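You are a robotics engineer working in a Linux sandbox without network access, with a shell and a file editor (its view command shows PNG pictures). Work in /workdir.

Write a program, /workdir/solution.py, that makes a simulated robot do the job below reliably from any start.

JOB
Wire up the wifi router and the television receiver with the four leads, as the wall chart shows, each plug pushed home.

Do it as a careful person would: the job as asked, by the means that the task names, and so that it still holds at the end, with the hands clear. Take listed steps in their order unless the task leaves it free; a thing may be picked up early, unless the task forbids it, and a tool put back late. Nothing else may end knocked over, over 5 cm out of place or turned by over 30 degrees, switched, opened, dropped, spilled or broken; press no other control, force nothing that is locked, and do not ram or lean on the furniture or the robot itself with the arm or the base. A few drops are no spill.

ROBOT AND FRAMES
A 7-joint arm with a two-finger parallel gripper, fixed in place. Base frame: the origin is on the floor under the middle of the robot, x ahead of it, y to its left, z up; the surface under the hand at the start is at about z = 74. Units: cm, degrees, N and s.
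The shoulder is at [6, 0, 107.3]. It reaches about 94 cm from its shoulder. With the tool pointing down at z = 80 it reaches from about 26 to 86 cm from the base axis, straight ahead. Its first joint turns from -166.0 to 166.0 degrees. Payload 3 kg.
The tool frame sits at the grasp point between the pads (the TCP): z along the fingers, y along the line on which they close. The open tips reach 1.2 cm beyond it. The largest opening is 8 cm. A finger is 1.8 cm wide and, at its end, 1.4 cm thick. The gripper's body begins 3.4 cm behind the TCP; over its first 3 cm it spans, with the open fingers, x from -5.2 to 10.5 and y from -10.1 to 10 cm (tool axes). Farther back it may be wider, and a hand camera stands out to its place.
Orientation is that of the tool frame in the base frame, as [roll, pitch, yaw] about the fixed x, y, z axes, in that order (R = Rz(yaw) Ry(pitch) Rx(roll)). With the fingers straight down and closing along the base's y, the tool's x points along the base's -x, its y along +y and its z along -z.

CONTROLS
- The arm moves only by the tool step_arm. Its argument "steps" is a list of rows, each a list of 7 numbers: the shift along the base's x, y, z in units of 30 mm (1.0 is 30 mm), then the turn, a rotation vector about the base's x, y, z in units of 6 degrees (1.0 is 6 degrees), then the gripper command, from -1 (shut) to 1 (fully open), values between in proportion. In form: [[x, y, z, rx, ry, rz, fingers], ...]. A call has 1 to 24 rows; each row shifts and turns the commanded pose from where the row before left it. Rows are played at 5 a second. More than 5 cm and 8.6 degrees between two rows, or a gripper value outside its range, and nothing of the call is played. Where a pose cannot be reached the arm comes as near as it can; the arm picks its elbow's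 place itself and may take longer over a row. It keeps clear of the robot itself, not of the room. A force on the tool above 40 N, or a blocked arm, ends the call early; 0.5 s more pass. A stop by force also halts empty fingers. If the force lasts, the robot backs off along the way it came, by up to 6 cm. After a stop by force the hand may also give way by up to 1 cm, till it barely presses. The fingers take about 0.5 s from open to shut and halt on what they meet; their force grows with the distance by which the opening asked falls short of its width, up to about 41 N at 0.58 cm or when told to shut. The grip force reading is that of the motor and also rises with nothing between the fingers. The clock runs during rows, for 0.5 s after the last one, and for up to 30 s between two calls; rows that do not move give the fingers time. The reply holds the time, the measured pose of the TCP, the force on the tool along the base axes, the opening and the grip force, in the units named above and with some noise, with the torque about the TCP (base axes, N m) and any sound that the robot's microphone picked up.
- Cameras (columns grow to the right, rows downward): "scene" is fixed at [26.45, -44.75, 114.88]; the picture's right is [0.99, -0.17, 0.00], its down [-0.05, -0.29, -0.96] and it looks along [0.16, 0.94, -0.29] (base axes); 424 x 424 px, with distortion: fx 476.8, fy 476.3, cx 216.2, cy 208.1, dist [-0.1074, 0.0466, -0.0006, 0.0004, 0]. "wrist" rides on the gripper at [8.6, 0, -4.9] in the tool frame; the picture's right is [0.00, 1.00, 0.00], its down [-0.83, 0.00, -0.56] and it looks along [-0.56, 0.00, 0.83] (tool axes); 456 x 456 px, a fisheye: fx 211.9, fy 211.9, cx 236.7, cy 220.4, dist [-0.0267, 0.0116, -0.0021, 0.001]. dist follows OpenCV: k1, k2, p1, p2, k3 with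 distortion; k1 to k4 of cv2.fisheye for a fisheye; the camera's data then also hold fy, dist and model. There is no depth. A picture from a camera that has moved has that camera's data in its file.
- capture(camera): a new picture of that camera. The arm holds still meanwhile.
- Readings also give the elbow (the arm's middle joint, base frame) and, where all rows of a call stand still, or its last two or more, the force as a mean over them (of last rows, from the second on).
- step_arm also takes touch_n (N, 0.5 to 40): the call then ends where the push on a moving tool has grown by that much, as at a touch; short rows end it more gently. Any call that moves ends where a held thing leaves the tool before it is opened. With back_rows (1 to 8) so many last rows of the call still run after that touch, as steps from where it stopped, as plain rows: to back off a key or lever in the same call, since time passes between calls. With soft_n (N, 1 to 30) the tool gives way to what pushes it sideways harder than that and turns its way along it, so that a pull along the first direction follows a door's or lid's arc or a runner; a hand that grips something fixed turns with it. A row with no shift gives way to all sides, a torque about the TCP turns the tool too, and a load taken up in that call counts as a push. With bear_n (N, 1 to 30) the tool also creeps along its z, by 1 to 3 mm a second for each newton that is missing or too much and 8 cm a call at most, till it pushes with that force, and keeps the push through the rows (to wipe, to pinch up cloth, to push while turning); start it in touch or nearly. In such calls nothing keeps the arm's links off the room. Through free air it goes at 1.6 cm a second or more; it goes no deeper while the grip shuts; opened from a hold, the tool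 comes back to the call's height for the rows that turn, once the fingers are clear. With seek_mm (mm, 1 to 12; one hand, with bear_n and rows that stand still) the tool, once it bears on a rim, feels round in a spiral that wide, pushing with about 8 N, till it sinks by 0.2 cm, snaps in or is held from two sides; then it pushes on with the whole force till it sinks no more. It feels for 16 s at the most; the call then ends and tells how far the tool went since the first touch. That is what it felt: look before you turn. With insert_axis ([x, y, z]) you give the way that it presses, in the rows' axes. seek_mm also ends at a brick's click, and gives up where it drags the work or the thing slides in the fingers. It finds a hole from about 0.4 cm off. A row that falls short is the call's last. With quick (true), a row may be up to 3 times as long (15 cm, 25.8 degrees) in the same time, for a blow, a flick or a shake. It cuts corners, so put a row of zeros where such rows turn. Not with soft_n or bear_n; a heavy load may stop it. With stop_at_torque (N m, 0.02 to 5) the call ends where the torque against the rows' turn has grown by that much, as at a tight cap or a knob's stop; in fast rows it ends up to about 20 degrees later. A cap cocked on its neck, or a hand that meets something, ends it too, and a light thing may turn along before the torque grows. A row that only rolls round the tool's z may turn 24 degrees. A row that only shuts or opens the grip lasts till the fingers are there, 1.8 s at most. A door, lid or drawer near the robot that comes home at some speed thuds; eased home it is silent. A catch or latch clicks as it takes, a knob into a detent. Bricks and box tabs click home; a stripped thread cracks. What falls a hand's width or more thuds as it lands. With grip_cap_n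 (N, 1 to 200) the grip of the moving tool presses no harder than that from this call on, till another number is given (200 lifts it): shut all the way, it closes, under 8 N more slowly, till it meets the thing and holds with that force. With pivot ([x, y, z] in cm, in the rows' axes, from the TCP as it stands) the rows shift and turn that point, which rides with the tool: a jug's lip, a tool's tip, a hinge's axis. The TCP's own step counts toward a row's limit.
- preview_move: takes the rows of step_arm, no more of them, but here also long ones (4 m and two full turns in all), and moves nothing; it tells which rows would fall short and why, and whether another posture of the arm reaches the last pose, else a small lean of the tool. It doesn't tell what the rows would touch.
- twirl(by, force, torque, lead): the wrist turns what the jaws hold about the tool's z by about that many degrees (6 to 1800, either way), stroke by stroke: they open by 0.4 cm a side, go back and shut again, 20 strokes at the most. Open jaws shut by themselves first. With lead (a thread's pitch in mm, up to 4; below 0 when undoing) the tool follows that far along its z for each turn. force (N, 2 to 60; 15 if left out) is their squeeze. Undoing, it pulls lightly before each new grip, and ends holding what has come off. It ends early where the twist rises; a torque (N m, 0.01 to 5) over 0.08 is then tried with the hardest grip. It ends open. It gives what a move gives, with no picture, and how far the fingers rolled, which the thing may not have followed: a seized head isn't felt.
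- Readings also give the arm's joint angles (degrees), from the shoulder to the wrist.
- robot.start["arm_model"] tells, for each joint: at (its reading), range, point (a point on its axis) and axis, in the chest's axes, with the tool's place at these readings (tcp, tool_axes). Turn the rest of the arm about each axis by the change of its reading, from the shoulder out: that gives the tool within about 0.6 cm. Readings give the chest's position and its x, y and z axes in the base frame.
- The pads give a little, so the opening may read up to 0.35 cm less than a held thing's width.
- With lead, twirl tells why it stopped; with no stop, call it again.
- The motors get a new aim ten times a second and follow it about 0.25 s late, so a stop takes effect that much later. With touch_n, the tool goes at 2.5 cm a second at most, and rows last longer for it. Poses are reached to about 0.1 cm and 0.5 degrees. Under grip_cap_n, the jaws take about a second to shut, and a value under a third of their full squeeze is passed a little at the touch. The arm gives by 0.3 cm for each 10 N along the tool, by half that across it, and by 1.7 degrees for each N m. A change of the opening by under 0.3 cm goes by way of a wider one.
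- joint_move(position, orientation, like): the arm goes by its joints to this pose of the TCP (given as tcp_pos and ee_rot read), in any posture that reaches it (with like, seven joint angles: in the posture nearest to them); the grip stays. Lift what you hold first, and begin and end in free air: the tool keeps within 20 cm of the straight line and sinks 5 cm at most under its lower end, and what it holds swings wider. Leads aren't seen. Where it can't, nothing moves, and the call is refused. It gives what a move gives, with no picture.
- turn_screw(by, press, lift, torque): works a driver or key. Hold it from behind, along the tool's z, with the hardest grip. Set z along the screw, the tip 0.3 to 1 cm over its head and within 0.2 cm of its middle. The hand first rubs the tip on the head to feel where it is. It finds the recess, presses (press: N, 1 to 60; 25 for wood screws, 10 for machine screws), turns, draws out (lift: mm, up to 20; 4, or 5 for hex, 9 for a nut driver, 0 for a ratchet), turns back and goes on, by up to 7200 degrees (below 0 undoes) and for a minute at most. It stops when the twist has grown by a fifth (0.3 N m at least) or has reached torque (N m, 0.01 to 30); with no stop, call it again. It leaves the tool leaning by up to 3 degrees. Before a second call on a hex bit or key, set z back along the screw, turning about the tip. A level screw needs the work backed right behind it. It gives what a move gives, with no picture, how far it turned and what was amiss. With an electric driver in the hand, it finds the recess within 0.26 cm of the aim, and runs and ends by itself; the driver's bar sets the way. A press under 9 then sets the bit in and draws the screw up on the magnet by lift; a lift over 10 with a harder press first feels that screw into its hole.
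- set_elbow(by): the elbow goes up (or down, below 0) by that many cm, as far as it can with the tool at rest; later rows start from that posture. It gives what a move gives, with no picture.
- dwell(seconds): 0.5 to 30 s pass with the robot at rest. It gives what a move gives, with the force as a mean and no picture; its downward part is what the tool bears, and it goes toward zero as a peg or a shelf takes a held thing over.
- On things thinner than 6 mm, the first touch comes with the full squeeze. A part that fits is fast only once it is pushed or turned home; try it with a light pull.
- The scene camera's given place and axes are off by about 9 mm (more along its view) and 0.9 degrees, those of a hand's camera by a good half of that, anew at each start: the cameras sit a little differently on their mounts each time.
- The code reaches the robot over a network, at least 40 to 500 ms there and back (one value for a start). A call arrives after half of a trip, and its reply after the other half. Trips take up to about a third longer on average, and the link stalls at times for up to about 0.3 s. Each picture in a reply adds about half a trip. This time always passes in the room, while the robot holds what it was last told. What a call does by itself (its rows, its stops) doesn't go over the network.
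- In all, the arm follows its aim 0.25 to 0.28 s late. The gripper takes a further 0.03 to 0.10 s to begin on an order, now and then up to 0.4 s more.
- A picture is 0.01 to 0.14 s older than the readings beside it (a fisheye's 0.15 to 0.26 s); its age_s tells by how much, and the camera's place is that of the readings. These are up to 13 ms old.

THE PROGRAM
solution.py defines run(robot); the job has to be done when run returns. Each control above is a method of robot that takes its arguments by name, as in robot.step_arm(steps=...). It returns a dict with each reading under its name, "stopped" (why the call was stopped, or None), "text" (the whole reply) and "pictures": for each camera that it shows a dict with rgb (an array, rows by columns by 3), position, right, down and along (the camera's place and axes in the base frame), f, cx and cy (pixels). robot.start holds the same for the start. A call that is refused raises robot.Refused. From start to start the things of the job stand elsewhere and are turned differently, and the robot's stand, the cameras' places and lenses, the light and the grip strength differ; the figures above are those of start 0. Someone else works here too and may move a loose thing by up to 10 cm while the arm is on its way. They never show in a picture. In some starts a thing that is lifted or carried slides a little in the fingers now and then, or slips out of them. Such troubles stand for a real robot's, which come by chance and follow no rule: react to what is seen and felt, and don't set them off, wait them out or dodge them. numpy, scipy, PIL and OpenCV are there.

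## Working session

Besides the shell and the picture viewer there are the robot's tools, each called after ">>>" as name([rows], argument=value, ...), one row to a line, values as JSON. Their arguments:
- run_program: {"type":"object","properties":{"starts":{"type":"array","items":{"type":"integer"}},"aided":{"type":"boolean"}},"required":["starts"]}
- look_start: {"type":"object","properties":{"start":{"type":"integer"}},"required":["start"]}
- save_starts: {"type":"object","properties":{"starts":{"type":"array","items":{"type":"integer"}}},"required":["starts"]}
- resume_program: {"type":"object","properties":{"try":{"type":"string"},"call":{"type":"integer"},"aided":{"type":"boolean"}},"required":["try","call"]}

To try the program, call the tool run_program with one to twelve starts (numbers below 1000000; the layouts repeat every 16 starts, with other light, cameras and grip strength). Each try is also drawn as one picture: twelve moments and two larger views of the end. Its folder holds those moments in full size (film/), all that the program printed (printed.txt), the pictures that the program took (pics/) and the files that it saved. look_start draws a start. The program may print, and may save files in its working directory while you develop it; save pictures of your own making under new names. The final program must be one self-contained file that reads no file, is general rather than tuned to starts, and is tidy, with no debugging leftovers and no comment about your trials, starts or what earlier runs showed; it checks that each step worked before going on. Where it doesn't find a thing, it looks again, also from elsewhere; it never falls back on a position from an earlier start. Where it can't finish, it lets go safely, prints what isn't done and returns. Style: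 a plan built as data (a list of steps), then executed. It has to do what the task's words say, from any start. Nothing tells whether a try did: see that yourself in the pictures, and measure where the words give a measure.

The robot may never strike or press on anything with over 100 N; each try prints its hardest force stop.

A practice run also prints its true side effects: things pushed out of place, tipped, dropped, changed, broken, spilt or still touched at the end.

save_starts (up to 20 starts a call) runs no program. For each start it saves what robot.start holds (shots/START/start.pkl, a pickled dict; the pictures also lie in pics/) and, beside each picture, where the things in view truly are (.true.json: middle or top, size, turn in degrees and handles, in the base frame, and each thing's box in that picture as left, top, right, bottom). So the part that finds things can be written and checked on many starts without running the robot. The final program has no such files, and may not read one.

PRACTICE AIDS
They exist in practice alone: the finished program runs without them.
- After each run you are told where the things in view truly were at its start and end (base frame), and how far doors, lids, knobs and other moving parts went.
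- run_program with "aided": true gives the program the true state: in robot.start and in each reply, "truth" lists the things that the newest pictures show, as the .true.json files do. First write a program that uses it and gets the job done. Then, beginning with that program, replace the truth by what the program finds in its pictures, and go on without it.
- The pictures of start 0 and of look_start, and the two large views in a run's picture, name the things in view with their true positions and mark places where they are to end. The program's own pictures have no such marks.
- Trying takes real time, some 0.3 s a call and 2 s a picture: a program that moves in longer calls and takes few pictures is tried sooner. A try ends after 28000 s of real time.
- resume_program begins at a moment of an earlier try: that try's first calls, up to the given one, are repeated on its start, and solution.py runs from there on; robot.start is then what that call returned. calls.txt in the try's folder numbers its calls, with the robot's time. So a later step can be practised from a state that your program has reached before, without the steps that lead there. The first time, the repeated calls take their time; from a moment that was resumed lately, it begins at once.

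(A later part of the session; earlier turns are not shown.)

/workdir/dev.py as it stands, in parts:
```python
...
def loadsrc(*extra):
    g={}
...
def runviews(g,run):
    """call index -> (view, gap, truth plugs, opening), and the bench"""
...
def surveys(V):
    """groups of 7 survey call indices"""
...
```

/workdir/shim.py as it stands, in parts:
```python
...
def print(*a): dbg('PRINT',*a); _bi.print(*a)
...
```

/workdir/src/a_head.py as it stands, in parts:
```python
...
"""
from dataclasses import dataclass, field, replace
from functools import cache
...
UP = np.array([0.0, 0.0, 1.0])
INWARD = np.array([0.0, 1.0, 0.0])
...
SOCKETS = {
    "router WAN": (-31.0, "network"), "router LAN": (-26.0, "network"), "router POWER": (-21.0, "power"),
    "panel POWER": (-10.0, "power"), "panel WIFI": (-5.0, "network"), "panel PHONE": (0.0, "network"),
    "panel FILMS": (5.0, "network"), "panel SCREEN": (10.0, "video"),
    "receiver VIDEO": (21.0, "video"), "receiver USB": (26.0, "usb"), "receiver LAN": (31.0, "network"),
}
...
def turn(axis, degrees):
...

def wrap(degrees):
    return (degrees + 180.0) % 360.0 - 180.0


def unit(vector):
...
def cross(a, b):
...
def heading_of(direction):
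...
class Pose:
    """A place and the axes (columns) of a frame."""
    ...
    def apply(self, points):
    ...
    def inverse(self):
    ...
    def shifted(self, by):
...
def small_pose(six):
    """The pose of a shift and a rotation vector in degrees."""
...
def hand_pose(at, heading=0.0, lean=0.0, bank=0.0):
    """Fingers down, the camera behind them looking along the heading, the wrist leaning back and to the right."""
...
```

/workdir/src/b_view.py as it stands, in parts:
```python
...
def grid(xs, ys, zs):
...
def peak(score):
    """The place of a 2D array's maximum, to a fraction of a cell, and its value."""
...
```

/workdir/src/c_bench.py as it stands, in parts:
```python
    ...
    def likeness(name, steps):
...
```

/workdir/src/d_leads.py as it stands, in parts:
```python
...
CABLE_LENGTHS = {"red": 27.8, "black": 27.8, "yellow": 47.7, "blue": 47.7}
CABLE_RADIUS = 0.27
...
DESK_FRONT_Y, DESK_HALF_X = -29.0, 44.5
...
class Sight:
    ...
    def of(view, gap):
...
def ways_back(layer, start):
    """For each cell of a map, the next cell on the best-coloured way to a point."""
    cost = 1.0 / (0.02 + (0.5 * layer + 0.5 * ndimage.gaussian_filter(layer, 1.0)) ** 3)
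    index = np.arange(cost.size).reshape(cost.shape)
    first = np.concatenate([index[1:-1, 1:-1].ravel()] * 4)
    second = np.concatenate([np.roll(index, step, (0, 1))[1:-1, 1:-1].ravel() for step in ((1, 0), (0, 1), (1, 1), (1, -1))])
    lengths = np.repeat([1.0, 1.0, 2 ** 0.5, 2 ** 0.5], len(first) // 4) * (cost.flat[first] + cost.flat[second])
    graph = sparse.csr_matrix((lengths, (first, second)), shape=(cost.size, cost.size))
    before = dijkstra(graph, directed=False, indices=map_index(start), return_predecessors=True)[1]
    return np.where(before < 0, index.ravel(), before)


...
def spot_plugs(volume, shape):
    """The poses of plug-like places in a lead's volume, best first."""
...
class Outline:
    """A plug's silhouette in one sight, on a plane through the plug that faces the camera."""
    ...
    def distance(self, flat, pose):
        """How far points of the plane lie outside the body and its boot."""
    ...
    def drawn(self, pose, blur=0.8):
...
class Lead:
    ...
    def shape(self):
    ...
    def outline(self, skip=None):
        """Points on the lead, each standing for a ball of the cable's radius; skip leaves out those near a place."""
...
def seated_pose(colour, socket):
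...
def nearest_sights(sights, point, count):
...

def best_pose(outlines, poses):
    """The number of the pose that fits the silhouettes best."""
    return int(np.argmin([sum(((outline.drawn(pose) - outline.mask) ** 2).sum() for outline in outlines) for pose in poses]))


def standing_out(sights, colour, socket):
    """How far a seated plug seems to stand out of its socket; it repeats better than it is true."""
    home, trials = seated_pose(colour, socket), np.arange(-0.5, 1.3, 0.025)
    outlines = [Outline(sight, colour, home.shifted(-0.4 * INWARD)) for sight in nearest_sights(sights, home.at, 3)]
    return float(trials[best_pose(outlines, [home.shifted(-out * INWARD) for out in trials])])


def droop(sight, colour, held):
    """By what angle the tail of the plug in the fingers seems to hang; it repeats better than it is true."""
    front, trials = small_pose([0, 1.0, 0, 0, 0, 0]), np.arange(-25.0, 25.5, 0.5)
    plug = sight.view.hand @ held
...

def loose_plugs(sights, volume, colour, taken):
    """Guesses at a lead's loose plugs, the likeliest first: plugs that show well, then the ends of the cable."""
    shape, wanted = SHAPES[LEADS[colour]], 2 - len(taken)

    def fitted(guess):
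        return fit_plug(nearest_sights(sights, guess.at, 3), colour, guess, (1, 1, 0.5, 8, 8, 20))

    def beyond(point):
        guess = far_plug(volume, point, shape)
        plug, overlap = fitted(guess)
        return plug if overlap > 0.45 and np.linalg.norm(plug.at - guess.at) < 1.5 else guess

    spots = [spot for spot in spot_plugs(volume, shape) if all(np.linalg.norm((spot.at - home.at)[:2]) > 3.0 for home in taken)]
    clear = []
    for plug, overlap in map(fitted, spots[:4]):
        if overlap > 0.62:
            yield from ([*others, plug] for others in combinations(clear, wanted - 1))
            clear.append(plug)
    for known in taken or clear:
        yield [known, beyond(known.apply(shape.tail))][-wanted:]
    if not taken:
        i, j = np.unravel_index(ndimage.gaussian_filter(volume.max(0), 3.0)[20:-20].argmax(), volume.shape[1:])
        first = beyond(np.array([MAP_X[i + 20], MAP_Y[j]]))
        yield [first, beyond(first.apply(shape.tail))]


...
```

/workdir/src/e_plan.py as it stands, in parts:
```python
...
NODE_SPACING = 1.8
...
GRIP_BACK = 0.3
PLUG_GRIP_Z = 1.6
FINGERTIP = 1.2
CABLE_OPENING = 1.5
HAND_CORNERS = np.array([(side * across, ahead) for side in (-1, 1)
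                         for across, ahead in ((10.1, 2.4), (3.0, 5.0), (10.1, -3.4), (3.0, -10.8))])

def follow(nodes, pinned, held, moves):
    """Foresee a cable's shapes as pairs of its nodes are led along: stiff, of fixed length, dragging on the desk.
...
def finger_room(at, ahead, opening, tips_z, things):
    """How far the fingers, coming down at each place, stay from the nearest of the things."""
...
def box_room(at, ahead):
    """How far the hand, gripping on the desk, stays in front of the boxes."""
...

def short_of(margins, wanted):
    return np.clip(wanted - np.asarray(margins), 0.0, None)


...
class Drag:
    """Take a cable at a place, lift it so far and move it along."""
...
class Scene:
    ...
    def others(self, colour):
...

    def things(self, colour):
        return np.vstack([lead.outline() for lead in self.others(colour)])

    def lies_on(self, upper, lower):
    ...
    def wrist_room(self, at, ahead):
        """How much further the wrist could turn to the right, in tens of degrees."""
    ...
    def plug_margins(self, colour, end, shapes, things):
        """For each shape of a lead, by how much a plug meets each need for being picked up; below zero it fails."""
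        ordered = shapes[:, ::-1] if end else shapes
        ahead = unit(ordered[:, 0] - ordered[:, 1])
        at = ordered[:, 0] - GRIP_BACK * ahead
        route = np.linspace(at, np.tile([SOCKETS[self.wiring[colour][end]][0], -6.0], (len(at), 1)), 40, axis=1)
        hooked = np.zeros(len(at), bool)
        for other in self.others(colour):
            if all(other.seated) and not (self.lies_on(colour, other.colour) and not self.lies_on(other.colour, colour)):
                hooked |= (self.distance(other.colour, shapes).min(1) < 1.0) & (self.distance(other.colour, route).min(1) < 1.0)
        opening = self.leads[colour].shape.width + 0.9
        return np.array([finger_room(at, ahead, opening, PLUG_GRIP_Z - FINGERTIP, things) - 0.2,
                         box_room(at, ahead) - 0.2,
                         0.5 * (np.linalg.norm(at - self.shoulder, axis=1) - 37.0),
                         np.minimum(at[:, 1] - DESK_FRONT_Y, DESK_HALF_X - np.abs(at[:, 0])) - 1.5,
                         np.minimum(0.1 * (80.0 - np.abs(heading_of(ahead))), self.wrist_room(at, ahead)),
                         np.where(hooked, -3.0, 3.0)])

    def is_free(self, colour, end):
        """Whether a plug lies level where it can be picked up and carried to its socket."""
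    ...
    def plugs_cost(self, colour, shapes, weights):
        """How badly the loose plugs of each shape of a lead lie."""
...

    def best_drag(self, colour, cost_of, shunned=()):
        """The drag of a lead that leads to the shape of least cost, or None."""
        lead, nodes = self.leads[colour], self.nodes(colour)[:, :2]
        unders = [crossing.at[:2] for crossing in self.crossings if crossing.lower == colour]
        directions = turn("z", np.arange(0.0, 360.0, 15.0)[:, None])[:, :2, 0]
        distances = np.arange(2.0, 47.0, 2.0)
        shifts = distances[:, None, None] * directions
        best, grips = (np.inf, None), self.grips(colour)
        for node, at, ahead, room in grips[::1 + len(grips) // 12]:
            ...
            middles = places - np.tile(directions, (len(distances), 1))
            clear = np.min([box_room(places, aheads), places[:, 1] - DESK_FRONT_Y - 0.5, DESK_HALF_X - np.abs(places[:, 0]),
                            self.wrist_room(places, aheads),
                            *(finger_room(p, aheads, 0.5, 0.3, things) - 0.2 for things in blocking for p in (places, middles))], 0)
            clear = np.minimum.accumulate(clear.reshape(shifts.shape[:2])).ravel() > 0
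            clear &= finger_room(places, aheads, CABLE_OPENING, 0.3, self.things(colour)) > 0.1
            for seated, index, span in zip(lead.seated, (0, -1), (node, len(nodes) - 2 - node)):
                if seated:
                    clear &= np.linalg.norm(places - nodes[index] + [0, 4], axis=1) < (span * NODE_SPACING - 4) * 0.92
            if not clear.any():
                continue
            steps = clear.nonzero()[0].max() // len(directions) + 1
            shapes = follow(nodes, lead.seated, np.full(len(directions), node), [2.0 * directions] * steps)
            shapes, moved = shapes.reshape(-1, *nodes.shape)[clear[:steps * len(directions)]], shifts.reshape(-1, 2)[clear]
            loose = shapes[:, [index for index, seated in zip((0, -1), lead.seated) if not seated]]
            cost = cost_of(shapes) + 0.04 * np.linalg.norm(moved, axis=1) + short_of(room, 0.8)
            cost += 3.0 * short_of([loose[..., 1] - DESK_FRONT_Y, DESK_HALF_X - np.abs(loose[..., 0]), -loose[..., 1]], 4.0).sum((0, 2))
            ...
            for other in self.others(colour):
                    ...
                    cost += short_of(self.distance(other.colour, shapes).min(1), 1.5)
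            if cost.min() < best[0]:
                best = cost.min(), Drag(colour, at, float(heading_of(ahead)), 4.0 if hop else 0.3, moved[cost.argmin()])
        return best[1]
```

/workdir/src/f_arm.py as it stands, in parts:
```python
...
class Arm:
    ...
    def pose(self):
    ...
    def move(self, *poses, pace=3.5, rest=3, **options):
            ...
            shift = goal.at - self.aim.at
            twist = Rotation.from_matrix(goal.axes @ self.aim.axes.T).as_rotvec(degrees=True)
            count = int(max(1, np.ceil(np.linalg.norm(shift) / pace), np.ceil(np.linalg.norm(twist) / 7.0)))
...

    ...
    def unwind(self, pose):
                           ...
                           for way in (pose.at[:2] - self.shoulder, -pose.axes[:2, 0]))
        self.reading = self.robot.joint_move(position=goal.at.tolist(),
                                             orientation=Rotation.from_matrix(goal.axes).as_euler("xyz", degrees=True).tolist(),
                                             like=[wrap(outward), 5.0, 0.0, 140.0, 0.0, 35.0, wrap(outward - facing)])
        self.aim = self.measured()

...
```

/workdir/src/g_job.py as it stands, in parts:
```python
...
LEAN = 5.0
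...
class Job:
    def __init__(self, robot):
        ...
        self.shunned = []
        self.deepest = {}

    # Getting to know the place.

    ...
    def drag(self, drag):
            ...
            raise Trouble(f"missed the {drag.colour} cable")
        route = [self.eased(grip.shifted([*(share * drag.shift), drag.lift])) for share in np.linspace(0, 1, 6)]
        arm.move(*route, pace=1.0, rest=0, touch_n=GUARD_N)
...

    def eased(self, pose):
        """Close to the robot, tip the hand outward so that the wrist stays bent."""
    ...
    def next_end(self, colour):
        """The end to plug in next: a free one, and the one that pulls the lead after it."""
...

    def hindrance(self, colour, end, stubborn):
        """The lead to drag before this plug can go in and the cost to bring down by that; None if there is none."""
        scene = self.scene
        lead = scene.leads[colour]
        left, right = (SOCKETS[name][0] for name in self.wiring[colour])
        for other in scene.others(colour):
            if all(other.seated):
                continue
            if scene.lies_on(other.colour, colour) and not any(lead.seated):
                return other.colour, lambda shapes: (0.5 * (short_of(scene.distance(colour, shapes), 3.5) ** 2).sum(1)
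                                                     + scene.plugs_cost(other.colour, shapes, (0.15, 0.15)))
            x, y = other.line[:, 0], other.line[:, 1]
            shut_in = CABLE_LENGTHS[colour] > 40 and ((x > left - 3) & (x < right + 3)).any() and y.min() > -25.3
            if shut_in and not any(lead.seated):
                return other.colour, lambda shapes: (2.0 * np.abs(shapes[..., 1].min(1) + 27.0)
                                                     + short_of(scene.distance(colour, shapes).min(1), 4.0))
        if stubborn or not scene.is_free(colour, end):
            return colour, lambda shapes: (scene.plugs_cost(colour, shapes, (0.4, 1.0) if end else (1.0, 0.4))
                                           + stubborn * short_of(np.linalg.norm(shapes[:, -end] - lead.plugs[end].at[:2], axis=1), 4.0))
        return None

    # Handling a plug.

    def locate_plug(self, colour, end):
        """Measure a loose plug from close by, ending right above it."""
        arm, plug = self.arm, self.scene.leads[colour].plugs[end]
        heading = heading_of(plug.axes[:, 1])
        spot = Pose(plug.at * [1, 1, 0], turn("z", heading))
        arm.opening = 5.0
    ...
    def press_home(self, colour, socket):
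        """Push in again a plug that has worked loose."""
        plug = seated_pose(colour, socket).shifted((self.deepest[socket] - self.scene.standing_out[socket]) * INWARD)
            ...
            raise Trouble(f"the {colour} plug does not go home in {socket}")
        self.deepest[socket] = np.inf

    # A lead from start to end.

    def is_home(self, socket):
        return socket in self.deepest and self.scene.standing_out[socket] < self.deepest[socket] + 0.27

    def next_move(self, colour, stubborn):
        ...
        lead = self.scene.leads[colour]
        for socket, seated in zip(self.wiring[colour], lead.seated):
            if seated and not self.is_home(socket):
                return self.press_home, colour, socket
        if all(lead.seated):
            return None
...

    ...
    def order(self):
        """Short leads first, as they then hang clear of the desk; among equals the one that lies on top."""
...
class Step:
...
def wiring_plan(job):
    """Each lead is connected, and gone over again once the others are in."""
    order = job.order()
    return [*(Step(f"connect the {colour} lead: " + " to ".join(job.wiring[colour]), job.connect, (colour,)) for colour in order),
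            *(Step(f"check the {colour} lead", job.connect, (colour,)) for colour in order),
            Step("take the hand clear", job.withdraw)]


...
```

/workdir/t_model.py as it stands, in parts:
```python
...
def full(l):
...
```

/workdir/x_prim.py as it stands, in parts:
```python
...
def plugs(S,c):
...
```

```bash
cd /workdir && cat shim.py inject.py dev.py t_end.py t_droop.py t_plan.py; ls; ls tries 2>/dev/null | tail -40
```

```text
# ---- development recorder
import pickle as _pk, time as _tm, builtins as _bi
_LOG=open('dbg.txt','w')
def dbg(*a): _bi.print(*a,file=_LOG,flush=True)
def print(*a): dbg('PRINT',*a); _bi.print(*a)
class _Rec:
    def __init__(s,robot,replay=None,upto=0):
        s._r=robot; s.log=[]; s.Refused=robot.Refused if robot is not None else Exception
        s.old=replay; s.upto=upto; s.truth=None
        s.start=replay[0][2] if replay else robot.start
        s._add('start',{},s.start)
    def _add(s,name,k,r):
        q=dict(r)
        q['pictures']={c:{**p,'rgb':cv2.imencode('.png',np.asarray(p['rgb']))[1]} for c,p in r.get('pictures',{}).items()}
        s.log.append((name,k,q))
    def __getattr__(s,name):
        def call(**k):
            i=len(s.log)
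            if s.old and i<=s.upto:
                assert s.old[i][0]==name,(i,name,s.old[i][0]); r=s.old[i][2]
            else: r=getattr(s._r,name)(**k)
            s._add(name,k,r)
            if name=='joint_move': dbg('     posture',i,_r(s.log[-2][2].get('joint angles',0),0),_r(r['joint angles'],0),r['stopped'])
            if name=='capture' and 'truth' in r: s.truth=r['truth']
            for l in r['text'].split('\n'):
                if 'leant' in l or 'out of reach' in l or (l.startswith('heard') and l!='heard: snap') or (l.startswith('stopped') and 'as much as was asked' not in l and 'it sank and bears' not in l): dbg('     !',i,l[:170])
            ja=r.get('joint angles')
            if ja and abs(ja[4])>75: dbg('     ! joints',i,ja)
            return r
        return call
def _load(path):
    L=_pk.load(open(path,'rb'))
    for _,_,r in L:
        for p in r['pictures'].values(): p['rgb']=cv2.imdecode(p['rgb'],cv2.IMREAD_UNCHANGED)
    return L
def _r(v,n=1): return np.round(np.asarray(v,float),n).tolist()
def _ang(p): return _r(Rotation.from_matrix(p.axes).as_euler('ZXY',degrees=True),0)
def _truth(job,colour,near):
    T=[(job.arm.bench.inverse().apply(t['centre']),t.get('yaw'),t.get('tilt')) for t in job.arm.robot.truth or [] if t['name']==colour+' plug']
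    return min(T,key=lambda t:np.linalg.norm(t[0]-near)) if T else None
_SCENES=[]
def _wrap(name,before=None,after=None):
    f=getattr(Job,name)
    def g(self,*a):
        if before: before(self,*a)
        r=f(self,*a)
        if after: after(self,r,*a)
        return r
    setattr(Job,name,g)
def _n(j): return f"[{len(j.arm.robot.log)-1} {j.arm.reading['time_s']:.0f}s]"
def _scene(j,r):
    s=j.scene; _SCENES.append((len(j.arm.robot.log)-1,{c:(l.line,[(p.at,p.axes) for p in l.plugs],l.seated) for c,l in s.leads.items()}))
    dbg(_n(j),'scene',' | '.join(c[:3]+' '+' '.join('IN' if st else '%.0f,%.0f,%.1f/%.0f,%.0f,%.0f'%(*p.at,*_ang(p)) for p,st in zip(l.plugs,l.seated)) for c,l in s.leads.items()),[c.upper[:3]+'>'+c.lower[:3] for c in s.crossings])
def _located(j,p,c,e):
    t=_truth(j,c,p.at); dbg(_n(j),'plug',c,e,_r(p.at[:2]),_ang(p)[0],'err',t and (_r(p.at-t[0],2),t[1] is not None and round(wrap(_ang(p)[0]-t[1]-45)),t[2]))
def _grasped(j,held,c,p):
    if _HAND: j.arm.sight()
def _ins0(j,c,s,held):
    if _HAND: j.arm.sight()
    p=j.arm.pose@held; t=_truth(j,c,p.at)
    if t and (np.linalg.norm(t[0]-p.at-[0,-.2*(c=='black'),0])>.3 or abs((t[2] or 90)-90)>4): dbg(_n(j),'SLID? gap',j.arm.gap,'held',_r(held.at,2),'true-held',_r(t[0]-p.at,2),t[2])
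def _push1(j,r,c,s,held): dbg(_n(j),'push',s,r,j.arm.clicked,j.arm.gap,_r((j.arm.pose@held).at-seated_pose(c,s).at,2))
def _drag0(j,d):
    _SCENES.append((len(j.arm.robot.log)-1,(d.colour,d.at,d.shift)))
    dbg(_n(j),'drag',(d.colour,_r(d.at),round(d.heading),d.lift,_r(d.shift)))
def _drag1(j,r,d):
    if np.linalg.norm(j.arm.pose.at[:2]-d.at[:2]-d.shift)>1: dbg('   DRAG SHORT',_r(j.arm.pose.at))
def _hind(j,r,c,e,st):
    if r: dbg('   hindered',c,e,st,'move',r[0],_r(j.scene.plug_margins(c,e,j.scene.nodes(c)[None,:,:2],j.scene.things(c))[:,0]))
def _cal(j,r):
    a=j.arm; dbg('bench',_r(a.bench.at,2),'shoulder',_r(a.shoulder)); _pk.dump(((a.bench.at,a.bench.axes),(a.seat.at,a.seat.axes)),open('cal.pkl','wb'))
_wrap('survey',None,_scene); _wrap('locate_plug',None,_located); _wrap('grasp',None,_grasped); _wrap('insert',_ins0); _wrap('push',None,_push1); _wrap('hindrance',None,_hind)
_wrap('drag',_drag0,_drag1); _wrap('measure_sockets',None,_cal); _wrap('press_home',lambda j,c,s:dbg('PRESS',s,j.deepest[s],j.scene.standing_out[s])); _wrap('lay_down',lambda j,c:dbg('LAY',c))
_HAND=True
_REPLAY=None
_run=run
def run(robot):
    rec=_Rec(robot,_load(_REPLAY[0]),_REPLAY[1]) if _REPLAY else _Rec(robot)
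    try: _run(rec)
    finally: _pk.dump(rec.log,open('rec.pkl','wb')); _pk.dump(_SCENES,open('scenes.pkl','wb'))

# ---- fault injection (development only)
import random as _rd
_RND=_rd.Random(); _FAULTS=[]
_carry,_insert,_plug_in=Job.carry,Job.insert,Job.plug_in
def _carry2(j,c,s):
    if not _FAULTS:
        _RND.seed(int(j.arm.bench.at[0]*1000)); _FAULTS.extend([None]*30+_RND.sample(['drop','drop','offset','offset','pitch','pull',None,None,None,None],10))
    j.fault=_FAULTS.pop()
    if j.fault: dbg('FAULT',j.fault,c,s)
    if j.fault=='drop':
        a=j.arm; st=a.pose; f=_RND.uniform(0.1,1); goal=hand_pose((SOCKETS[s][0],-7.5,CARRY_Z),0,LEAN)
        mid=Pose(np.r_[(st.at*(1-f)+goal.at*f)[:2],CARRY_Z],turn('z',f*-heading_of(-st.axes[:,0]))@st.axes)
        a.move(st.shifted([0,0,CARRY_Z-st.at[2]]),mid,pace=1.0,touch_n=GUARD_N); a.set_fingers(a.gap+.9); a.set_fingers(0.0); j.check_hold(c)
    _carry(j,c,s)
def _insert2(j,c,s,held):
    if j.fault=='offset': v=[0,_RND.uniform(-.7,.7),_RND.uniform(-.7,.7),0,0,0]; dbg('   by',_r(v,2)); held=held@small_pose(v)
    if j.fault=='pitch': v=[0,0,0,_RND.choice([-14,-9,9]),0,0]; dbg('   by',_r(v,2)); held=held@small_pose(v)
    _insert(j,c,s,held)
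    if j.fault=='pull':
        j.let_go(); j.survey(); home=seated_pose(c,s); j.arm.go(hand_pose((home.at[0],-5,TRAVEL_Z),0,LEAN)); j.grasp(c,home)
        j.arm.move(j.arm.pose.shifted(-_RND.uniform(.55,.8)*INWARD),pace=.2); dbg('   pulled to',_r(j.arm.pose.at,2))
Job.carry,Job.insert=_carry2,_insert2
import glob,json,sys,pickle,io,contextlib
from mont import mont
def loadsrc(*extra):
    g={}
    code=''.join(open(f).read() for f in sorted(glob.glob('/workdir/src/*.py')))+''.join(open(f).read() for f in extra)
    exec(compile(code,'src','exec'),g); return g
import cv2,numpy as np
def loadrec(path):
    L=pickle.load(open(path+'/rec.pkl','rb'))
    for _,_,r in L:
        for p in r['pictures'].values(): p['rgb']=cv2.imdecode(p['rgb'],cv2.IMREAD_UNCHANGED)
    return L
class Replay:
    Refused=KeyError
    def __init__(s,L): s.L=L; s.i=0; s.start=L[0][2]
    def __getattr__(s,name):
        def call(**k):
            s.i+=1
            if s.i>=len(s.L): raise StopIteration
            assert s.L[s.i][0]==name,(s.i,name,s.L[s.i][0]); return s.L[s.i][2]
        return call
def bgr(rgb,gain=1): return np.clip(rgb[:,:,::-1]*gain,0,255).astype(np.uint8).copy()
def loadviews(g,path):
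    d=pickle.load(open(path+'/views.pkl','rb')); B=g['Pose'](*d['bench']); out=[]
    for v in d['views']:
        T=[(t['name'].split()[0],B.inverse().apply(t['centre']),None if t.get('yaw') is None else t['yaw']+45,t.get('tilt')) for t in v['truth'] or [] if 'plug' in t['name']]
        out.append((g['View'](v['rgb'].astype(np.float32),v['lens'],g['Pose'](*v['pose']),g['Pose'](*v['hand'])),v['gap'],T))
    return out
def drawfit(g,sight,colour,pose,size=220):
    o=g['Outline'](sight,colour,pose); c=np.linspace(-3.6,3.6,size); plane=g['grid'](c,c,o.range).transpose(1,0,2)[::-1,::-1]
    im=bgr(sight.view.sample(o.eye+plane@o.axes.T,how=cv2.INTER_CUBIC),1.5); d=o.distance(plane[...,:2],pose)
    im[abs(d)<3.6/size*.8]=(0,255,0); return im
def ang(g,p): return np.round(g['Rotation'].from_matrix(p.axes).as_euler('ZXY',degrees=True),1)
def runviews(g,run):
    """call index -> (view, gap, truth plugs, opening), and the bench"""
    L=loadrec(run); B,S=(g['Pose'](*p) for p in pickle.load(open(run+'/cal.pkl','rb'))); into=B.inverse(); out={}; last=L[0][2]
    for i,(n,k,r) in enumerate(L):
        if n=='capture' and 'wrist' in r['pictures']:
            hand=into@g['Pose'](np.array(last['tcp_pos'],float),g['turn']('xyz',last['ee_rot'])); v=g['View'].of(r['pictures']['wrist'])
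            T=[(t['name'].split()[0],into.apply(t['centre']),None if t.get('yaw') is None else t['yaw']+45,t.get('tilt')) for t in r.get('truth') or [] if 'plug' in t['name']]
            out[i]=(g['replace'](v,pose=into@v.pose@S,hand=hand),last['finger_gap'],T)
        elif 'tcp_pos' in r: last=r
    return out,B
def surveys(V):
    """groups of 7 survey call indices"""
    ks=[k for k,(v,gap,T) in V.items() if gap>7.5 and 13<v.hand.at[2]<18 and (abs(v.hand.at[1]+5)<.6 or abs(v.hand.at[1]+19)<.6) and k>20]
    return [ks[i:i+7] for i in range(0,len(ks),7)]
from dev import *
g=loadsrc(); globals().update(g)
# true end poses of the plugs relative to their seats (aided runs)
for run in sys.argv[1:]:
    L=pickle.load(open(run+'/rec.pkl','rb')); B=Pose(*pickle.load(open(run+'/cal.pkl','rb'))[0]); out={}
    for n,k,r in L[-16:]:
        for t in r.get('truth') or []:
            if 'plug' in t['name']:
                p=B.inverse().apply(t['centre']); out[round(p[0])]=(p,t.get('tilt'))
    y0=np.median([p[1] for p,_ in out.values()])
    print(run[5:],'N',max(r.get('gripper_force',0) for _,_,r in L),' '.join('%d:%+.2f/%s'%(x,p[1]-y0,t) for x,(p,t) in sorted(out.items())))
from dev import *
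g=loadsrc(); globals().update(g)
R={}
for run in sys.argv[1:]:
    V,B=runviews(g,run); prev=None
    for k,(v,gap,T) in V.items():
        if not 1.1<gap<2.15 or k<40: continue
        T=[t for t in T if np.linalg.norm(t[1]-v.hand.at)<2]
        if not T: prev=None; continue
        c,at,_,tilt=T[0]
        if v.hand.at[2]<2.2:
            held=Pose(v.hand.inverse().apply(at)*[1,0,1],hand_pose((0,0,0),0,LEAN).axes.T); prev=(k,c,droop(Sight.of(v,gap),c,held),tilt)
        elif prev and prev[1]==c and k-prev[0]<8 and v.hand.at[2]>6:
            d=droop(Sight.of(v,gap),c,held); R.setdefault(c,[]).append((prev[2],d,tilt-prev[3],run[-2:],k)); prev=None
for c,r in R.items():
    a=np.array([x[:3] for x in r]); e=a[:,1]-a[:,0]-a[:,2]
    print(c,len(r),'first',np.percentile(a[:,0],[0,50,100]),'second',np.percentile(a[:,1]-a[:,2],[0,50,100]),'diff',np.percentile(e,[0,10,50,90,100]).round(1),[x for x in r if abs(x[2])>3])
from dev import *
import time
g=loadsrc(); globals().update(g)
W={'red':['router POWER','panel POWER'],'black':['panel SCREEN','receiver VIDEO'],'yellow':['router WAN','panel WIFI'],'blue':['panel FILMS','receiver LAN']}
COL={'red':(0,0,220),'black':(0,0,0),'yellow':(0,190,220),'blue':(220,80,0)}
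K=6
def px(p): return tuple(np.round([(p[0]+48)*K,(3-p[1])*K]).astype(int).tolist())
def canvas(title):
    im=np.full((38*K,96*K,3),255,np.uint8); cv2.rectangle(im,px((-44.5,0)),px((44.5,-29)),(190,190,190),1)
    for n,(x,_) in SOCKETS.items(): cv2.circle(im,px((x,0)),2,(120,120,120),-1)
    cv2.putText(im,title,(3,14),0,.5,(0,120,0),1); return im
def drawline(im,line,c,w=2): cv2.polylines(im,[np.array([px(p) for p in line])],False,COL[c],w,cv2.LINE_AA)
def drawlead(im,c,line,plugs):
    drawline(im,line,c); sh=SHAPES[LEADS[c]]
    for p in plugs: cv2.fillPoly(im,[np.array([px(q) for q in p.apply([[-sh.width/2,-1.5,0],[sh.width/2,-1.5,0],[sh.width/2,1.5,0],[0,2.6,0],[-sh.width/2,1.5,0]])])],COL[c])
if __name__=='__main__':
  ims=[]
  for s in map(int,sys.argv[1:]):
    V=loadviews(g,f'runs/008_start{s}')[-7:]; t=time.time(); B=Pose(*pickle.load(open(f'runs/008_start{s}/views.pkl','rb'))['bench'])
    S=[Sight.of(v,gap) for v,gap,T in V]; vol=carve(S)
    leads={c:find_lead(S,vol[c],c,W[c]) for c in LEADS}
    if not all(leads.values()): print(s,leads); continue
    X=[c for p in combinations(leads.values(),2) for c in find_crossings(S,*p)]
    job=Job.__new__(Job); job.wiring=W; job.scene=sc=Scene(leads,X,{},W,B.inverse().apply([6,0,0])[:2]); t1=time.time()
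    print(s,round(t1-t,1),[(x.upper[:3],x.lower[:3]) for x in X],[c[:3] for c in job.order()],[[int(sc.is_free(c,e)) for e in (0,1)] for c in LEADS])
    im=canvas(str(s)); ims.append(im)
    for c,l in leads.items(): drawlead(im,c,l.line,l.plugs)
    for c in ('red','black'):
        e=job.next_end(c); h=job.hindrance(c,e,False)
        if h:
            t=time.time(); d=sc.best_drag(*h); print('    ',c,e,sc.plug_margins(c,e,sc.nodes(c)[None,:,:2],sc.things(c))[:,0].round(1),d and (d.colour,d.at.round(1),round(d.heading),d.lift,d.shift.round(1)),round(time.time()-t,1))
            if d:
                cv2.arrowedLine(im,px(d.at),px(d.at[:2]+d.shift),(0,160,0),2,tipLength=.15)
                nodes=sc.nodes(d.colour)[:,:2]; n=np.linalg.norm((nodes[1:]+nodes[:-1])/2-d.at[:2],axis=1).argmin(); k=int(round(np.linalg.norm(d.shift)/2))
                drawline(im,follow(nodes,leads[d.colour].seated,np.array([n]),[d.shift[None]/k]*k)[-1,0],d.colour,1)
  cv2.imwrite('v/a.png',mont(ims,2))
dev.py
film.py
inject.py
mkcal.py
mkviews.py
mont.py
old
pics
runs
shim.py
shots
solution.py
src
start0
t_all.py
t_col.py
t_cross.py
t_depth.py
t_droop.py
t_end.py
t_find.py
t_fit.py
t_hand.py
t_joint.py
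t_kin.py
t_lay.py
t_model.py
t_moved.py
t_plan.py
t_row.py
t_scene.py
t_trace.py
v
x_cal.py
x_prim.py
x_run.py
```

```bash
cd /workdir && python - <<'E'
import re
def sub(f,a,b):
    s=open(f).read(); assert s.count(a)==1,(f,a,s.count(a)); open(f,'w').write(s.replace(a,b))
sub('src/g_job.py',"self.deepest[socket] + 0.27","self.deepest[socket] + 0.14")
sub('src/g_job.py',"        self.deepest = {}\n","        self.deepest = {}\n        self.strained = set()\n")
sub('src/g_job.py',"        route = [self.eased(","        self.strained.update(self.scene.taken_sockets(drag.colour))\n        route = [self.eased(")
sub('src/g_job.py',"""        for socket, seated in zip(self.wiring[colour], lead.seated):
            if seated and not self.is_home(socket):
                return self.press_home, colour, socket
""","""        for socket in self.scene.taken_sockets(colour):
            if not self.is_home(socket) or (all(lead.seated) and socket in self.strained):
                return self.press_home, colour, socket
""")
sub('src/g_job.py','''"""Push in again a plug that has worked loose."""''','''"""Push in again a plug that has worked loose, or whose cable was pulled at."""''')
sub('src/g_job.py',"        self.deepest[socket] = np.inf\n","        self.deepest[socket] = np.inf\n        self.strained.discard(socket)\n")
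sub('src/e_plan.py',"    def things(self, colour):","""    def taken_sockets(self, colour):
        return [socket for socket, seated in zip(self.wiring[colour], self.leads[colour].seated) if seated]

    def things(self, colour):""")
sub('src/e_plan.py',"(span * NODE_SPACING - 4) * 0.92","(span * NODE_SPACING - 5) * 0.85")
s=open('src/d_leads.py').read()
a=s.index("def best_pose"); b=s.index("def loose_plugs")
s=s[:a]+'''def standing_out(sights, colour, socket):
    """How far a seated plug seems to stand out of its socket; it repeats better than it is true."""
    home, trials = seated_pose(colour, socket), np.arange(-0.5, 1.3, 0.025)
    outlines = [Outline(sight, colour, home.shifted(-0.4 * INWARD)) for sight in nearest_sights(sights, home.at, 3)]
    misfits = [sum(((outline.drawn(home.shifted(-out * INWARD)) - outline.mask) ** 2).sum() for outline in outlines)
               for out in trials]
    return float(trials[np.argmin(misfits)])


'''+s[b:]
open('src/d_leads.py','w').write(s)
sub('src/a_head.py',"dataclass, field, replace","dataclass, replace")
E
cat src/*.py > /tmp/s.py; python -m pyflakes /tmp/s.py 2>&1 | head; awk 'length>125{print FILENAME": "FNR": "length}' src/*.py; grep -h "drag" runs/011_start*/dbg.txt | wc -l; for d in runs/011_start* runs/010_start*; do echo $d $(grep -c " drag" $d/dbg.txt); done
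```

```text
python3.13: No module named pyflakes
src/c_bench.py: 88: 127
src/d_leads.py: 161: 128
src/d_leads.py: 335: 128
src/d_leads.py: 396: 129
src/e_plan.py: 123: 128
src/e_plan.py: 180: 132
src/e_plan.py: 193: 136
src/f_arm.py: 71: 128
src/g_job.py: 128: 126
src/g_job.py: 176: 136
src/g_job.py: 357: 130
41
runs/011_start16 2
runs/011_start19 2
runs/011_start20 3
runs/011_start21 2
runs/011_start22 6
runs/011_start23 2
runs/011_start24 5
runs/011_start26 3
runs/011_start27 6
runs/011_start28 2
runs/011_start29 4
runs/011_start30 4
runs/010_start1 4
runs/010_start11 6
runs/010_start14 0
runs/010_start15 2
runs/010_start2 8
runs/010_start6 12
runs/010_start8 8
runs/010_start9 4
```

```bash
cd /workdir && awk 'length>120{print FILENAME": "FNR": "$0}' src/*.py; cat src/*.py > /tmp/s.py; python - <<'E'
import ast,re,collections
src=open('/tmp/s.py').read(); t=ast.parse(src)
words=collections.Counter(re.findall(r'[A-Za-z_]\w*',src))
names=set()
for n in ast.walk(t):
    if isinstance(n,(ast.FunctionDef,ast.ClassDef)): names.add(n.name)
    if isinstance(n,ast.Name) and isinstance(n.ctx,ast.Store): names.add(n.id)
    if isinstance(n,ast.alias): names.add(n.asname or n.name)
    if isinstance(n,ast.arg): names.add(n.arg)
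print([n for n in names if words[n]<2])
for f in ast.walk(t):
    if isinstance(f,ast.FunctionDef):
        st={n.id for n in ast.walk(f) if isinstance(n,ast.Name) and isinstance(n.ctx,ast.Store)}|{a.arg for a in f.args.args}
        ld={n.id for n in ast.walk(f) if isinstance(n,ast.Name) and isinstance(n.ctx,ast.Load)}
        if st-ld-{'_'}: print(f.name,st-ld-{'_'})
E
```

```text
src/c_bench.py: 88:             place, fit = peak(np.mean([likeness(name, round((depth + slope * SOCKETS[name][0]) / step)) for name in names], 0))
src/d_leads.py: 132:     second = np.concatenate([np.roll(index, step, (0, 1))[1:-1, 1:-1].ravel() for step in ((1, 0), (0, 1), (1, 1), (1, -1))])
src/d_leads.py: 161:     return Pose(np.r_[line[-1, :2], max(line[0, 2], shape.height / 2)] - shape.length / 2 * ahead, turn("z", heading_of(ahead)))
src/d_leads.py: 290:         nose = shape.tip + grid([-shape.nose_width / 4, shape.nose_width / 4], [-0.8, -CABLE_RADIUS], 0.1).reshape(-1, 3)
src/d_leads.py: 335:     spots = [spot for spot in spot_plugs(volume, shape) if all(np.linalg.norm((spot.at - home.at)[:2]) > 3.0 for home in taken)]
src/d_leads.py: 396:         arms = {lead.colour: (lead.line[np.clip(k + np.array([-4, -3, 3, 4]), 0, len(lead.line) - 1)] - lead.line[k]) * [1, 1, 0]
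src/e_plan.py: 122:             if all(other.seated) and not (self.lies_on(colour, other.colour) and not self.lies_on(other.colour, colour)):
src/e_plan.py: 123:                 hooked |= (self.distance(other.colour, shapes).min(1) < 1.0) & (self.distance(other.colour, route).min(1) < 1.0)
src/e_plan.py: 178:             clear = np.min([box_room(places, aheads), places[:, 1] - DESK_FRONT_Y - 0.5, DESK_HALF_X - np.abs(places[:, 0]),
src/e_plan.py: 180:                             *(finger_room(p, aheads, 0.5, 0.3, things) - 0.2 for things in blocking for p in (places, middles))], 0)
src/e_plan.py: 190:             shapes, moved = shapes.reshape(-1, *nodes.shape)[clear[:steps * len(directions)]], shifts.reshape(-1, 2)[clear]
src/e_plan.py: 193:             cost += 3.0 * short_of([loose[..., 1] - DESK_FRONT_Y, DESK_HALF_X - np.abs(loose[..., 0]), -loose[..., 1]], 4.0).sum((0, 2))
src/f_arm.py: 57:             self.aim = self.aim @ small_pose(np.r_[error.at, Rotation.from_matrix(error.axes).as_rotvec(degrees=True)] / 2)
src/f_arm.py: 71:                                              orientation=Rotation.from_matrix(goal.axes).as_euler("xyz", degrees=True).tolist(),
src/g_job.py: 128:         between = Pose(drag.at, turn("z", drag.heading)).apply(grid(np.linspace(-0.6, 0.6, 13), np.linspace(-0.8, 0.8, 5), 0))
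src/g_job.py: 146:         return Pose(pose.at + 0.03 * tip * UP, small_pose([0, 0, 0, *(tip * np.cross(UP, unit(outward)))]).axes @ pose.axes)
src/g_job.py: 176:                                            + stubborn * short_of(np.linalg.norm(shapes[:, -end] - lead.plugs[end].at[:2], axis=1), 4.0))
src/g_job.py: 199:         grip = hand_pose(plug.apply([0.0, -GRIP_BACK, PLUG_GRIP_Z - shape.height / 2]), heading_of(plug.axes[:, 1]), LEAN)
src/g_job.py: 357:     return [*(Step(f"connect the {colour} lead: " + " to ".join(job.wiring[colour]), job.connect, (colour,)) for colour in order),
['run', '__matmul__']
```

```bash
cd /workdir && cp -r src old/src_before_tidy && python - <<'E'
def sub(f,a,b):
    s=open(f).read(); assert s.count(a)==1,(f,a,s.count(a)); open(f,'w').write(s.replace(a,b))
sub('src/c_bench.py',"""            place, fit = peak(np.mean([likeness(name, round((depth + slope * SOCKETS[name][0]) / step)) for name in names], 0))
""","""            fits = [likeness(name, round((depth + slope * SOCKETS[name][0]) / step)) for name in names]
            place, fit = peak(np.mean(fits, 0))
""")
D='src/d_leads.py'
sub(D,"""    first = np.concatenate([index[1:-1, 1:-1].ravel()] * 4)
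    second = np.concatenate([np.roll(index, step, (0, 1))[1:-1, 1:-1].ravel() for step in ((1, 0), (0, 1), (1, 1), (1, -1))])
    lengths = np.repeat([1.0, 1.0, 2 ** 0.5, 2 ** 0.5], len(first) // 4) * (cost.flat[first] + cost.flat[second])
""","""    steps = (1, 0), (0, 1), (1, 1), (1, -1)
    first = np.concatenate([index[1:-1, 1:-1].ravel()] * 4)
    second = np.concatenate([np.roll(index, step, (0, 1))[1:-1, 1:-1].ravel() for step in steps])
    lengths = np.repeat(np.linalg.norm(steps, axis=1), len(first) // 4) * (cost.flat[first] + cost.flat[second])
""")
sub(D,"""    return Pose(np.r_[line[-1, :2], max(line[0, 2], shape.height / 2)] - shape.length / 2 * ahead, turn("z", heading_of(ahead)))
""","""    front = np.r_[line[-1, :2], max(line[0, 2], shape.height / 2)]
    return Pose(front - shape.length / 2 * ahead, turn("z", heading_of(ahead)))
""")
sub(D,"""        nose = shape.tip + grid([-shape.nose_width / 4, shape.nose_width / 4], [-0.8, -CABLE_RADIUS], 0.1).reshape(-1, 3)
""","""        nose = shape.tip + grid(np.array([-0.25, 0.25]) * shape.nose_width, [-0.8, -CABLE_RADIUS], 0.1).reshape(-1, 3)
""")
sub(D,"""    spots = [spot for spot in spot_plugs(volume, shape) if all(np.linalg.norm((spot.at - home.at)[:2]) > 3.0 for home in taken)]
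""","""    spots = [spot for spot in spot_plugs(volume, shape)
             if all(np.linalg.norm((spot.at - home.at)[:2]) > 3.0 for home in taken)]
""")
sub(D,"""        arms = {lead.colour: (lead.line[np.clip(k + np.array([-4, -3, 3, 4]), 0, len(lead.line) - 1)] - lead.line[k]) * [1, 1, 0]
""","""        arms = {lead.colour: (lead.line.take([k - 4, k - 3, k + 3, k + 4], 0, mode="clip") - lead.line[k]) * [1, 1, 0]
""")
P='src/e_plan.py'
sub(P,"""            if all(other.seated) and not (self.lies_on(colour, other.colour) and not self.lies_on(other.colour, colour)):
                hooked |= (self.distance(other.colour, shapes).min(1) < 1.0) & (self.distance(other.colour, route).min(1) < 1.0)
""","""            on_top = self.lies_on(colour, other.colour) and not self.lies_on(other.colour, colour)
            if all(other.seated) and not on_top:
                hooked |= np.all([self.distance(other.colour, line).min(1) < 1.0 for line in (shapes, route)], 0)
""")
s=open(P).read(); a=s.index("    def best_drag")
s=s[:a]+'''    def open_shifts(self, colour, node, at, ahead, hop):
        """Which of the trial shifts of a gripped cable keep the fingers clear and leave a seated plug some slack."""
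        lead, nodes = self.leads[colour], self.nodes(colour)[:, :2]
        places = (at[:2] + DRAG_SHIFTS).reshape(-1, 2)
        middles = (at[:2] + DRAG_SHIFTS - DRAG_SHIFTS[0] / 2).reshape(-1, 2)
        aheads = np.tile(ahead, (len(places), 1))
        margins = [box_room(places, aheads), self.wrist_room(places, aheads), desk_room(places, 0.5, 0.0)]
        for other in self.others(colour):
            if not hop or (any(other.seated) and not self.lies_on(colour, other.colour)):
                margins += [finger_room(spots, aheads, 0.5, 0.3, other.outline()) - 0.2 for spots in (places, middles)]
        clear = np.minimum.accumulate(np.min(margins, 0).reshape(DRAG_SHIFTS.shape[:2])).ravel() > 0
        clear &= finger_room(places, aheads, CABLE_OPENING, 0.3, self.things(colour)) > 0.1
        for seated, index, span in zip(lead.seated, (0, -1), (node, len(nodes) - 2 - node)):
            if seated:
                clear &= np.linalg.norm(places - nodes[index] + [0, 4], axis=1) < (span * NODE_SPACING - 5) * 0.85
        return clear.reshape(DRAG_SHIFTS.shape[:2])

    def untidiness(self, colour, shapes):
        """The cost of each shape of a lead for nearing the desk's edges, the boxes or leads that it was clear of."""
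        loose = shapes[:, [index for index, seated in zip((0, -1), self.leads[colour].seated) if not seated]]
        margins = [loose[..., 1] - DESK_FRONT_Y, DESK_HALF_X - np.abs(loose[..., 0]), -loose[..., 1]]
        cost = 3.0 * short_of(margins, 4.0).sum((0, 2)) + 0.5 * short_of(shapes[..., 1].min(1), DESK_FRONT_Y - 2.0)
        for other in self.others(colour):
            if not self.lies_on(colour, other.colour) and not self.lies_on(other.colour, colour):
                cost += short_of(self.distance(other.colour, shapes).min(1), 1.5)
        return cost

    def best_drag(self, colour, cost_of, shunned=()):
        """The drag of a lead that leads to the shape of least cost, or None."""
        nodes, grips = self.nodes(colour)[:, :2], self.grips(colour)
        unders = [crossing.at[:2] for crossing in self.crossings if crossing.lower == colour]
        best = np.inf, None
        for node, at, ahead, room in grips[::1 + len(grips) // 12]:
            hop = all(np.linalg.norm(place - at[:2]) > 14.0 for place in unders)
            clear = self.open_shifts(colour, node, at, ahead, hop)
            if not clear.any():
                continue
            steps = clear.nonzero()[0].max() + 1
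            shapes = follow(nodes, self.leads[colour].seated, np.full(clear.shape[1], node), [DRAG_SHIFTS[0]] * steps)
            shapes, shifts = shapes[clear[:steps]], DRAG_SHIFTS[clear]
            cost = cost_of(shapes) + self.untidiness(colour, shapes) + 0.04 * np.linalg.norm(shifts, axis=1)
            cost += short_of(room, 0.8) + 0.15 * short_of(np.linalg.norm(at[:2] - self.shoulder), 38.0)
            cost += sum(3.0 * (np.linalg.norm(at - place) < 3.0) for place in shunned)
            if cost.min() < best[0]:
                best = cost.min(), Drag(colour, at, float(heading_of(ahead)), 4.0 if hop else 0.3, shifts[cost.argmin()])
        return best[1]


'''
open(P,'w').write(s)
sub(P,"CABLE_OPENING = 1.5\n","""CABLE_OPENING = 1.5
DRAG_SHIFTS = np.arange(2.0, 47.0, 2.0)[:, None, None] * turn("z", np.arange(0.0, 360.0, 15.0)[:, None])[:, :2, 0]
""")
sub(P,"def short_of(","""def desk_room(at, front, side):
    \"\"\"How far places stay inside margins along the desk's front and sides.\"\"\"
    return np.minimum(at[:, 1] - DESK_FRONT_Y - front, DESK_HALF_X - np.abs(at[:, 0]) - side)


def short_of(""")
sub(P,"np.minimum(at[:, 1] - DESK_FRONT_Y, DESK_HALF_X - np.abs(at[:, 0])) - 1.5,","desk_room(at, 1.5, 1.5),")
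sub(P,'''4.0 if hop else 0.3, shifts[cost.argmin()])
''','''lift, shifts[cost.argmin()])
''')
sub(P,'''            if cost.min() < best[0]:
''','''            if cost.min() < best[0]:
                lift = 4.0 if hop else 0.3
''')
A='src/f_arm.py'
sub(A,"""            self.aim = self.aim @ small_pose(np.r_[error.at, Rotation.from_matrix(error.axes).as_rotvec(degrees=True)] / 2)
""","""            self.aim = self.aim @ small_pose(np.r_[error.at, twist_of(error.axes)] / 2)
""")
sub(A,"twist = Rotation.from_matrix(goal.axes @ self.aim.axes.T).as_rotvec(degrees=True)","twist = twist_of(goal.axes @ self.aim.axes.T)")
sub(A,"""        self.reading = self.robot.joint_move(position=goal.at.tolist(),
                                             orientation=Rotation.from_matrix(goal.axes).as_euler("xyz", degrees=True).tolist(),
""","""        angles = Rotation.from_matrix(goal.axes).as_euler("xyz", degrees=True)
        self.reading = self.robot.joint_move(position=goal.at.tolist(), orientation=angles.tolist(),
""")
sub('src/a_head.py',"def wrap(degrees):","""def twist_of(axes):
    return Rotation.from_matrix(axes).as_rotvec(degrees=True)


def wrap(degrees):""")
G='src/g_job.py'
sub(G,"""        between = Pose(drag.at, turn("z", drag.heading)).apply(grid(np.linspace(-0.6, 0.6, 13), np.linspace(-0.8, 0.8, 5), 0))
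""","""        patch = grid(np.linspace(-0.6, 0.6, 13), np.linspace(-0.8, 0.8, 5), 0)
        between = Pose(drag.at, turn("z", drag.heading)).apply(patch)
""")
sub(G,"""        return Pose(pose.at + 0.03 * tip * UP, small_pose([0, 0, 0, *(tip * np.cross(UP, unit(outward)))]).axes @ pose.axes)
""","""        tipping = small_pose([0, 0, 0, *(tip * np.cross(UP, unit(outward)))])
        return Pose(pose.at + 0.03 * tip * UP, tipping.axes @ pose.axes)
""")
s=open(G).read(); a=s.index("    def hindrance"); b=s.index("    # Handling a plug.")
s=s[:a]+'''    def hindrance(self, colour, end, stubborn):
        """The lead to drag before this plug can go in and the cost to bring down by that; None if there is none."""
        scene = self.scene
        lead = scene.leads[colour]
        left, right = (SOCKETS[name][0] for name in self.wiring[colour])

        def still_on_top(shapes):
            overlap = (short_of(scene.distance(colour, shapes), 3.5) ** 2).sum(1)
            return 0.5 * overlap + scene.plugs_cost(other.colour, shapes, (0.15, 0.15))

        def still_shut_in(shapes):
            return 2.0 * np.abs(shapes[..., 1].min(1) + 27.0) + short_of(scene.distance(colour, shapes).min(1), 4.0)

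        def still_awkward(shapes):
            moved = np.linalg.norm(shapes[:, -end] - lead.plugs[end].at[:2], axis=1)
            return scene.plugs_cost(colour, shapes, (0.4, 1.0) if end else (1.0, 0.4)) + stubborn * short_of(moved, 4.0)

        for other in scene.others(colour):
            if all(other.seated) or any(lead.seated):
                continue
            if scene.lies_on(other.colour, colour):
                return other.colour, still_on_top
            x, y = other.line[:, 0], other.line[:, 1]
            if CABLE_LENGTHS[colour] > 40 and ((x > left - 3) & (x < right + 3)).any() and y.min() > -25.3:
                return other.colour, still_shut_in
        return (colour, still_awkward) if stubborn or not scene.is_free(colour, end) else None

'''+s[b:]
open(G,'w').write(s)
sub(G,"""        grip = hand_pose(plug.apply([0.0, -GRIP_BACK, PLUG_GRIP_Z - shape.height / 2]), heading_of(plug.axes[:, 1]), LEAN)
""","""        at = plug.apply([0.0, -GRIP_BACK, PLUG_GRIP_Z - shape.height / 2])
        grip = hand_pose(at, heading_of(plug.axes[:, 1]), LEAN)
""")
sub(G,"""    order = job.order()
    return [*(Step(f"connect the {colour} lead: " + " to ".join(job.wiring[colour]), job.connect, (colour,)) for colour in order),
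            *(Step(f"check the {colour} lead", job.connect, (colour,)) for colour in order),
            Step("take the hand clear", job.withdraw)]
""","""    steps = [Step(f"{verb} the {colour} lead ({' to '.join(job.wiring[colour])})", job.connect, (colour,))
             for verb in ("connect", "check") for colour in job.order()]
    return [*steps, Step("take the hand clear", job.withdraw)]
""")
E
awk 'length>120{print FILENAME": "FNR": "$0}' src/*.py
cat > t_same.py <<'E'
from dev import *
import time
g=loadsrc()
h={}; exec(compile(''.join(open(f).read() for f in sorted(glob.glob('/workdir/old/src_before_tidy/*.py'))),'old','exec'),h)
W={'red':['router POWER','panel POWER'],'black':['panel SCREEN','receiver VIDEO'],'yellow':['router WAN','panel WIFI'],'blue':['panel FILMS','receiver LAN']}
for run in sys.argv[1:]:
    res=[]
    for G in (g,h):
        V,B=runviews(G,run); out=[]
        for ks in surveys(V)[:7:2]:
            S=[G['Sight'].of(V[k][0],V[k][1]) for k in ks]; vol=G['carve'](S)
            leads={c:G['find_lead'](S,vol[c],c,W[c]) for c in G['LEADS']}
            if not all(leads.values()): continue
            X=[c for p in G['combinations'](leads.values(),2) for c in G['find_crossings'](S,*p)]
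            job=G['Job'].__new__(G['Job']); job.wiring=W; job.scene=sc=G['Scene'](leads,X,{},W,B.inverse().apply([6,0,0])[:2])
            for c in job.order():
                if all(leads[c].seated): continue
                e=job.next_end(c); hd=job.hindrance(c,e,False); d=hd and sc.best_drag(*hd)
                out.append((c,e,hd and hd[0],d and (d.at.round(2).tolist(),d.lift,d.shift.round(2).tolist())))
        res.append(out)
    print(run,res[0]==res[1],len(res[0]),sum(o[3] is not None for o in res[0]),[o for o in res[0] if o[2] and not o[3]])
E
for r in 010_start1 010_start6 010_start8 011_start22 011_start27 010_start2; do OMP_NUM_THREADS=1 python t_same.py runs/$r & done; wait
```

```text
runs/010_start1 True 13 4 []
runs/011_start22 True 13 7 []
runs/010_start2 True 11 6 []
runs/011_start27 True 12 8 []
runs/010_start8 True 13 9 []
```

```bash
cd /workdir && OMP_NUM_THREADS=1 python t_same.py runs/010_start6; echo rc $?; sed -i 's/^_HAND=True/_HAND=False/' shim.py; cat src/*.py shim.py > solution.py; python -c "import ast;ast.parse(open('solution.py').read())"; free -g; nproc
```

```text
runs/010_start6 True 13 7 []
rc 0
               total        used        free      shared  buff/cache   available
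Mem:               3           0           3           0           0           3
Swap:              0           0           0
2
```

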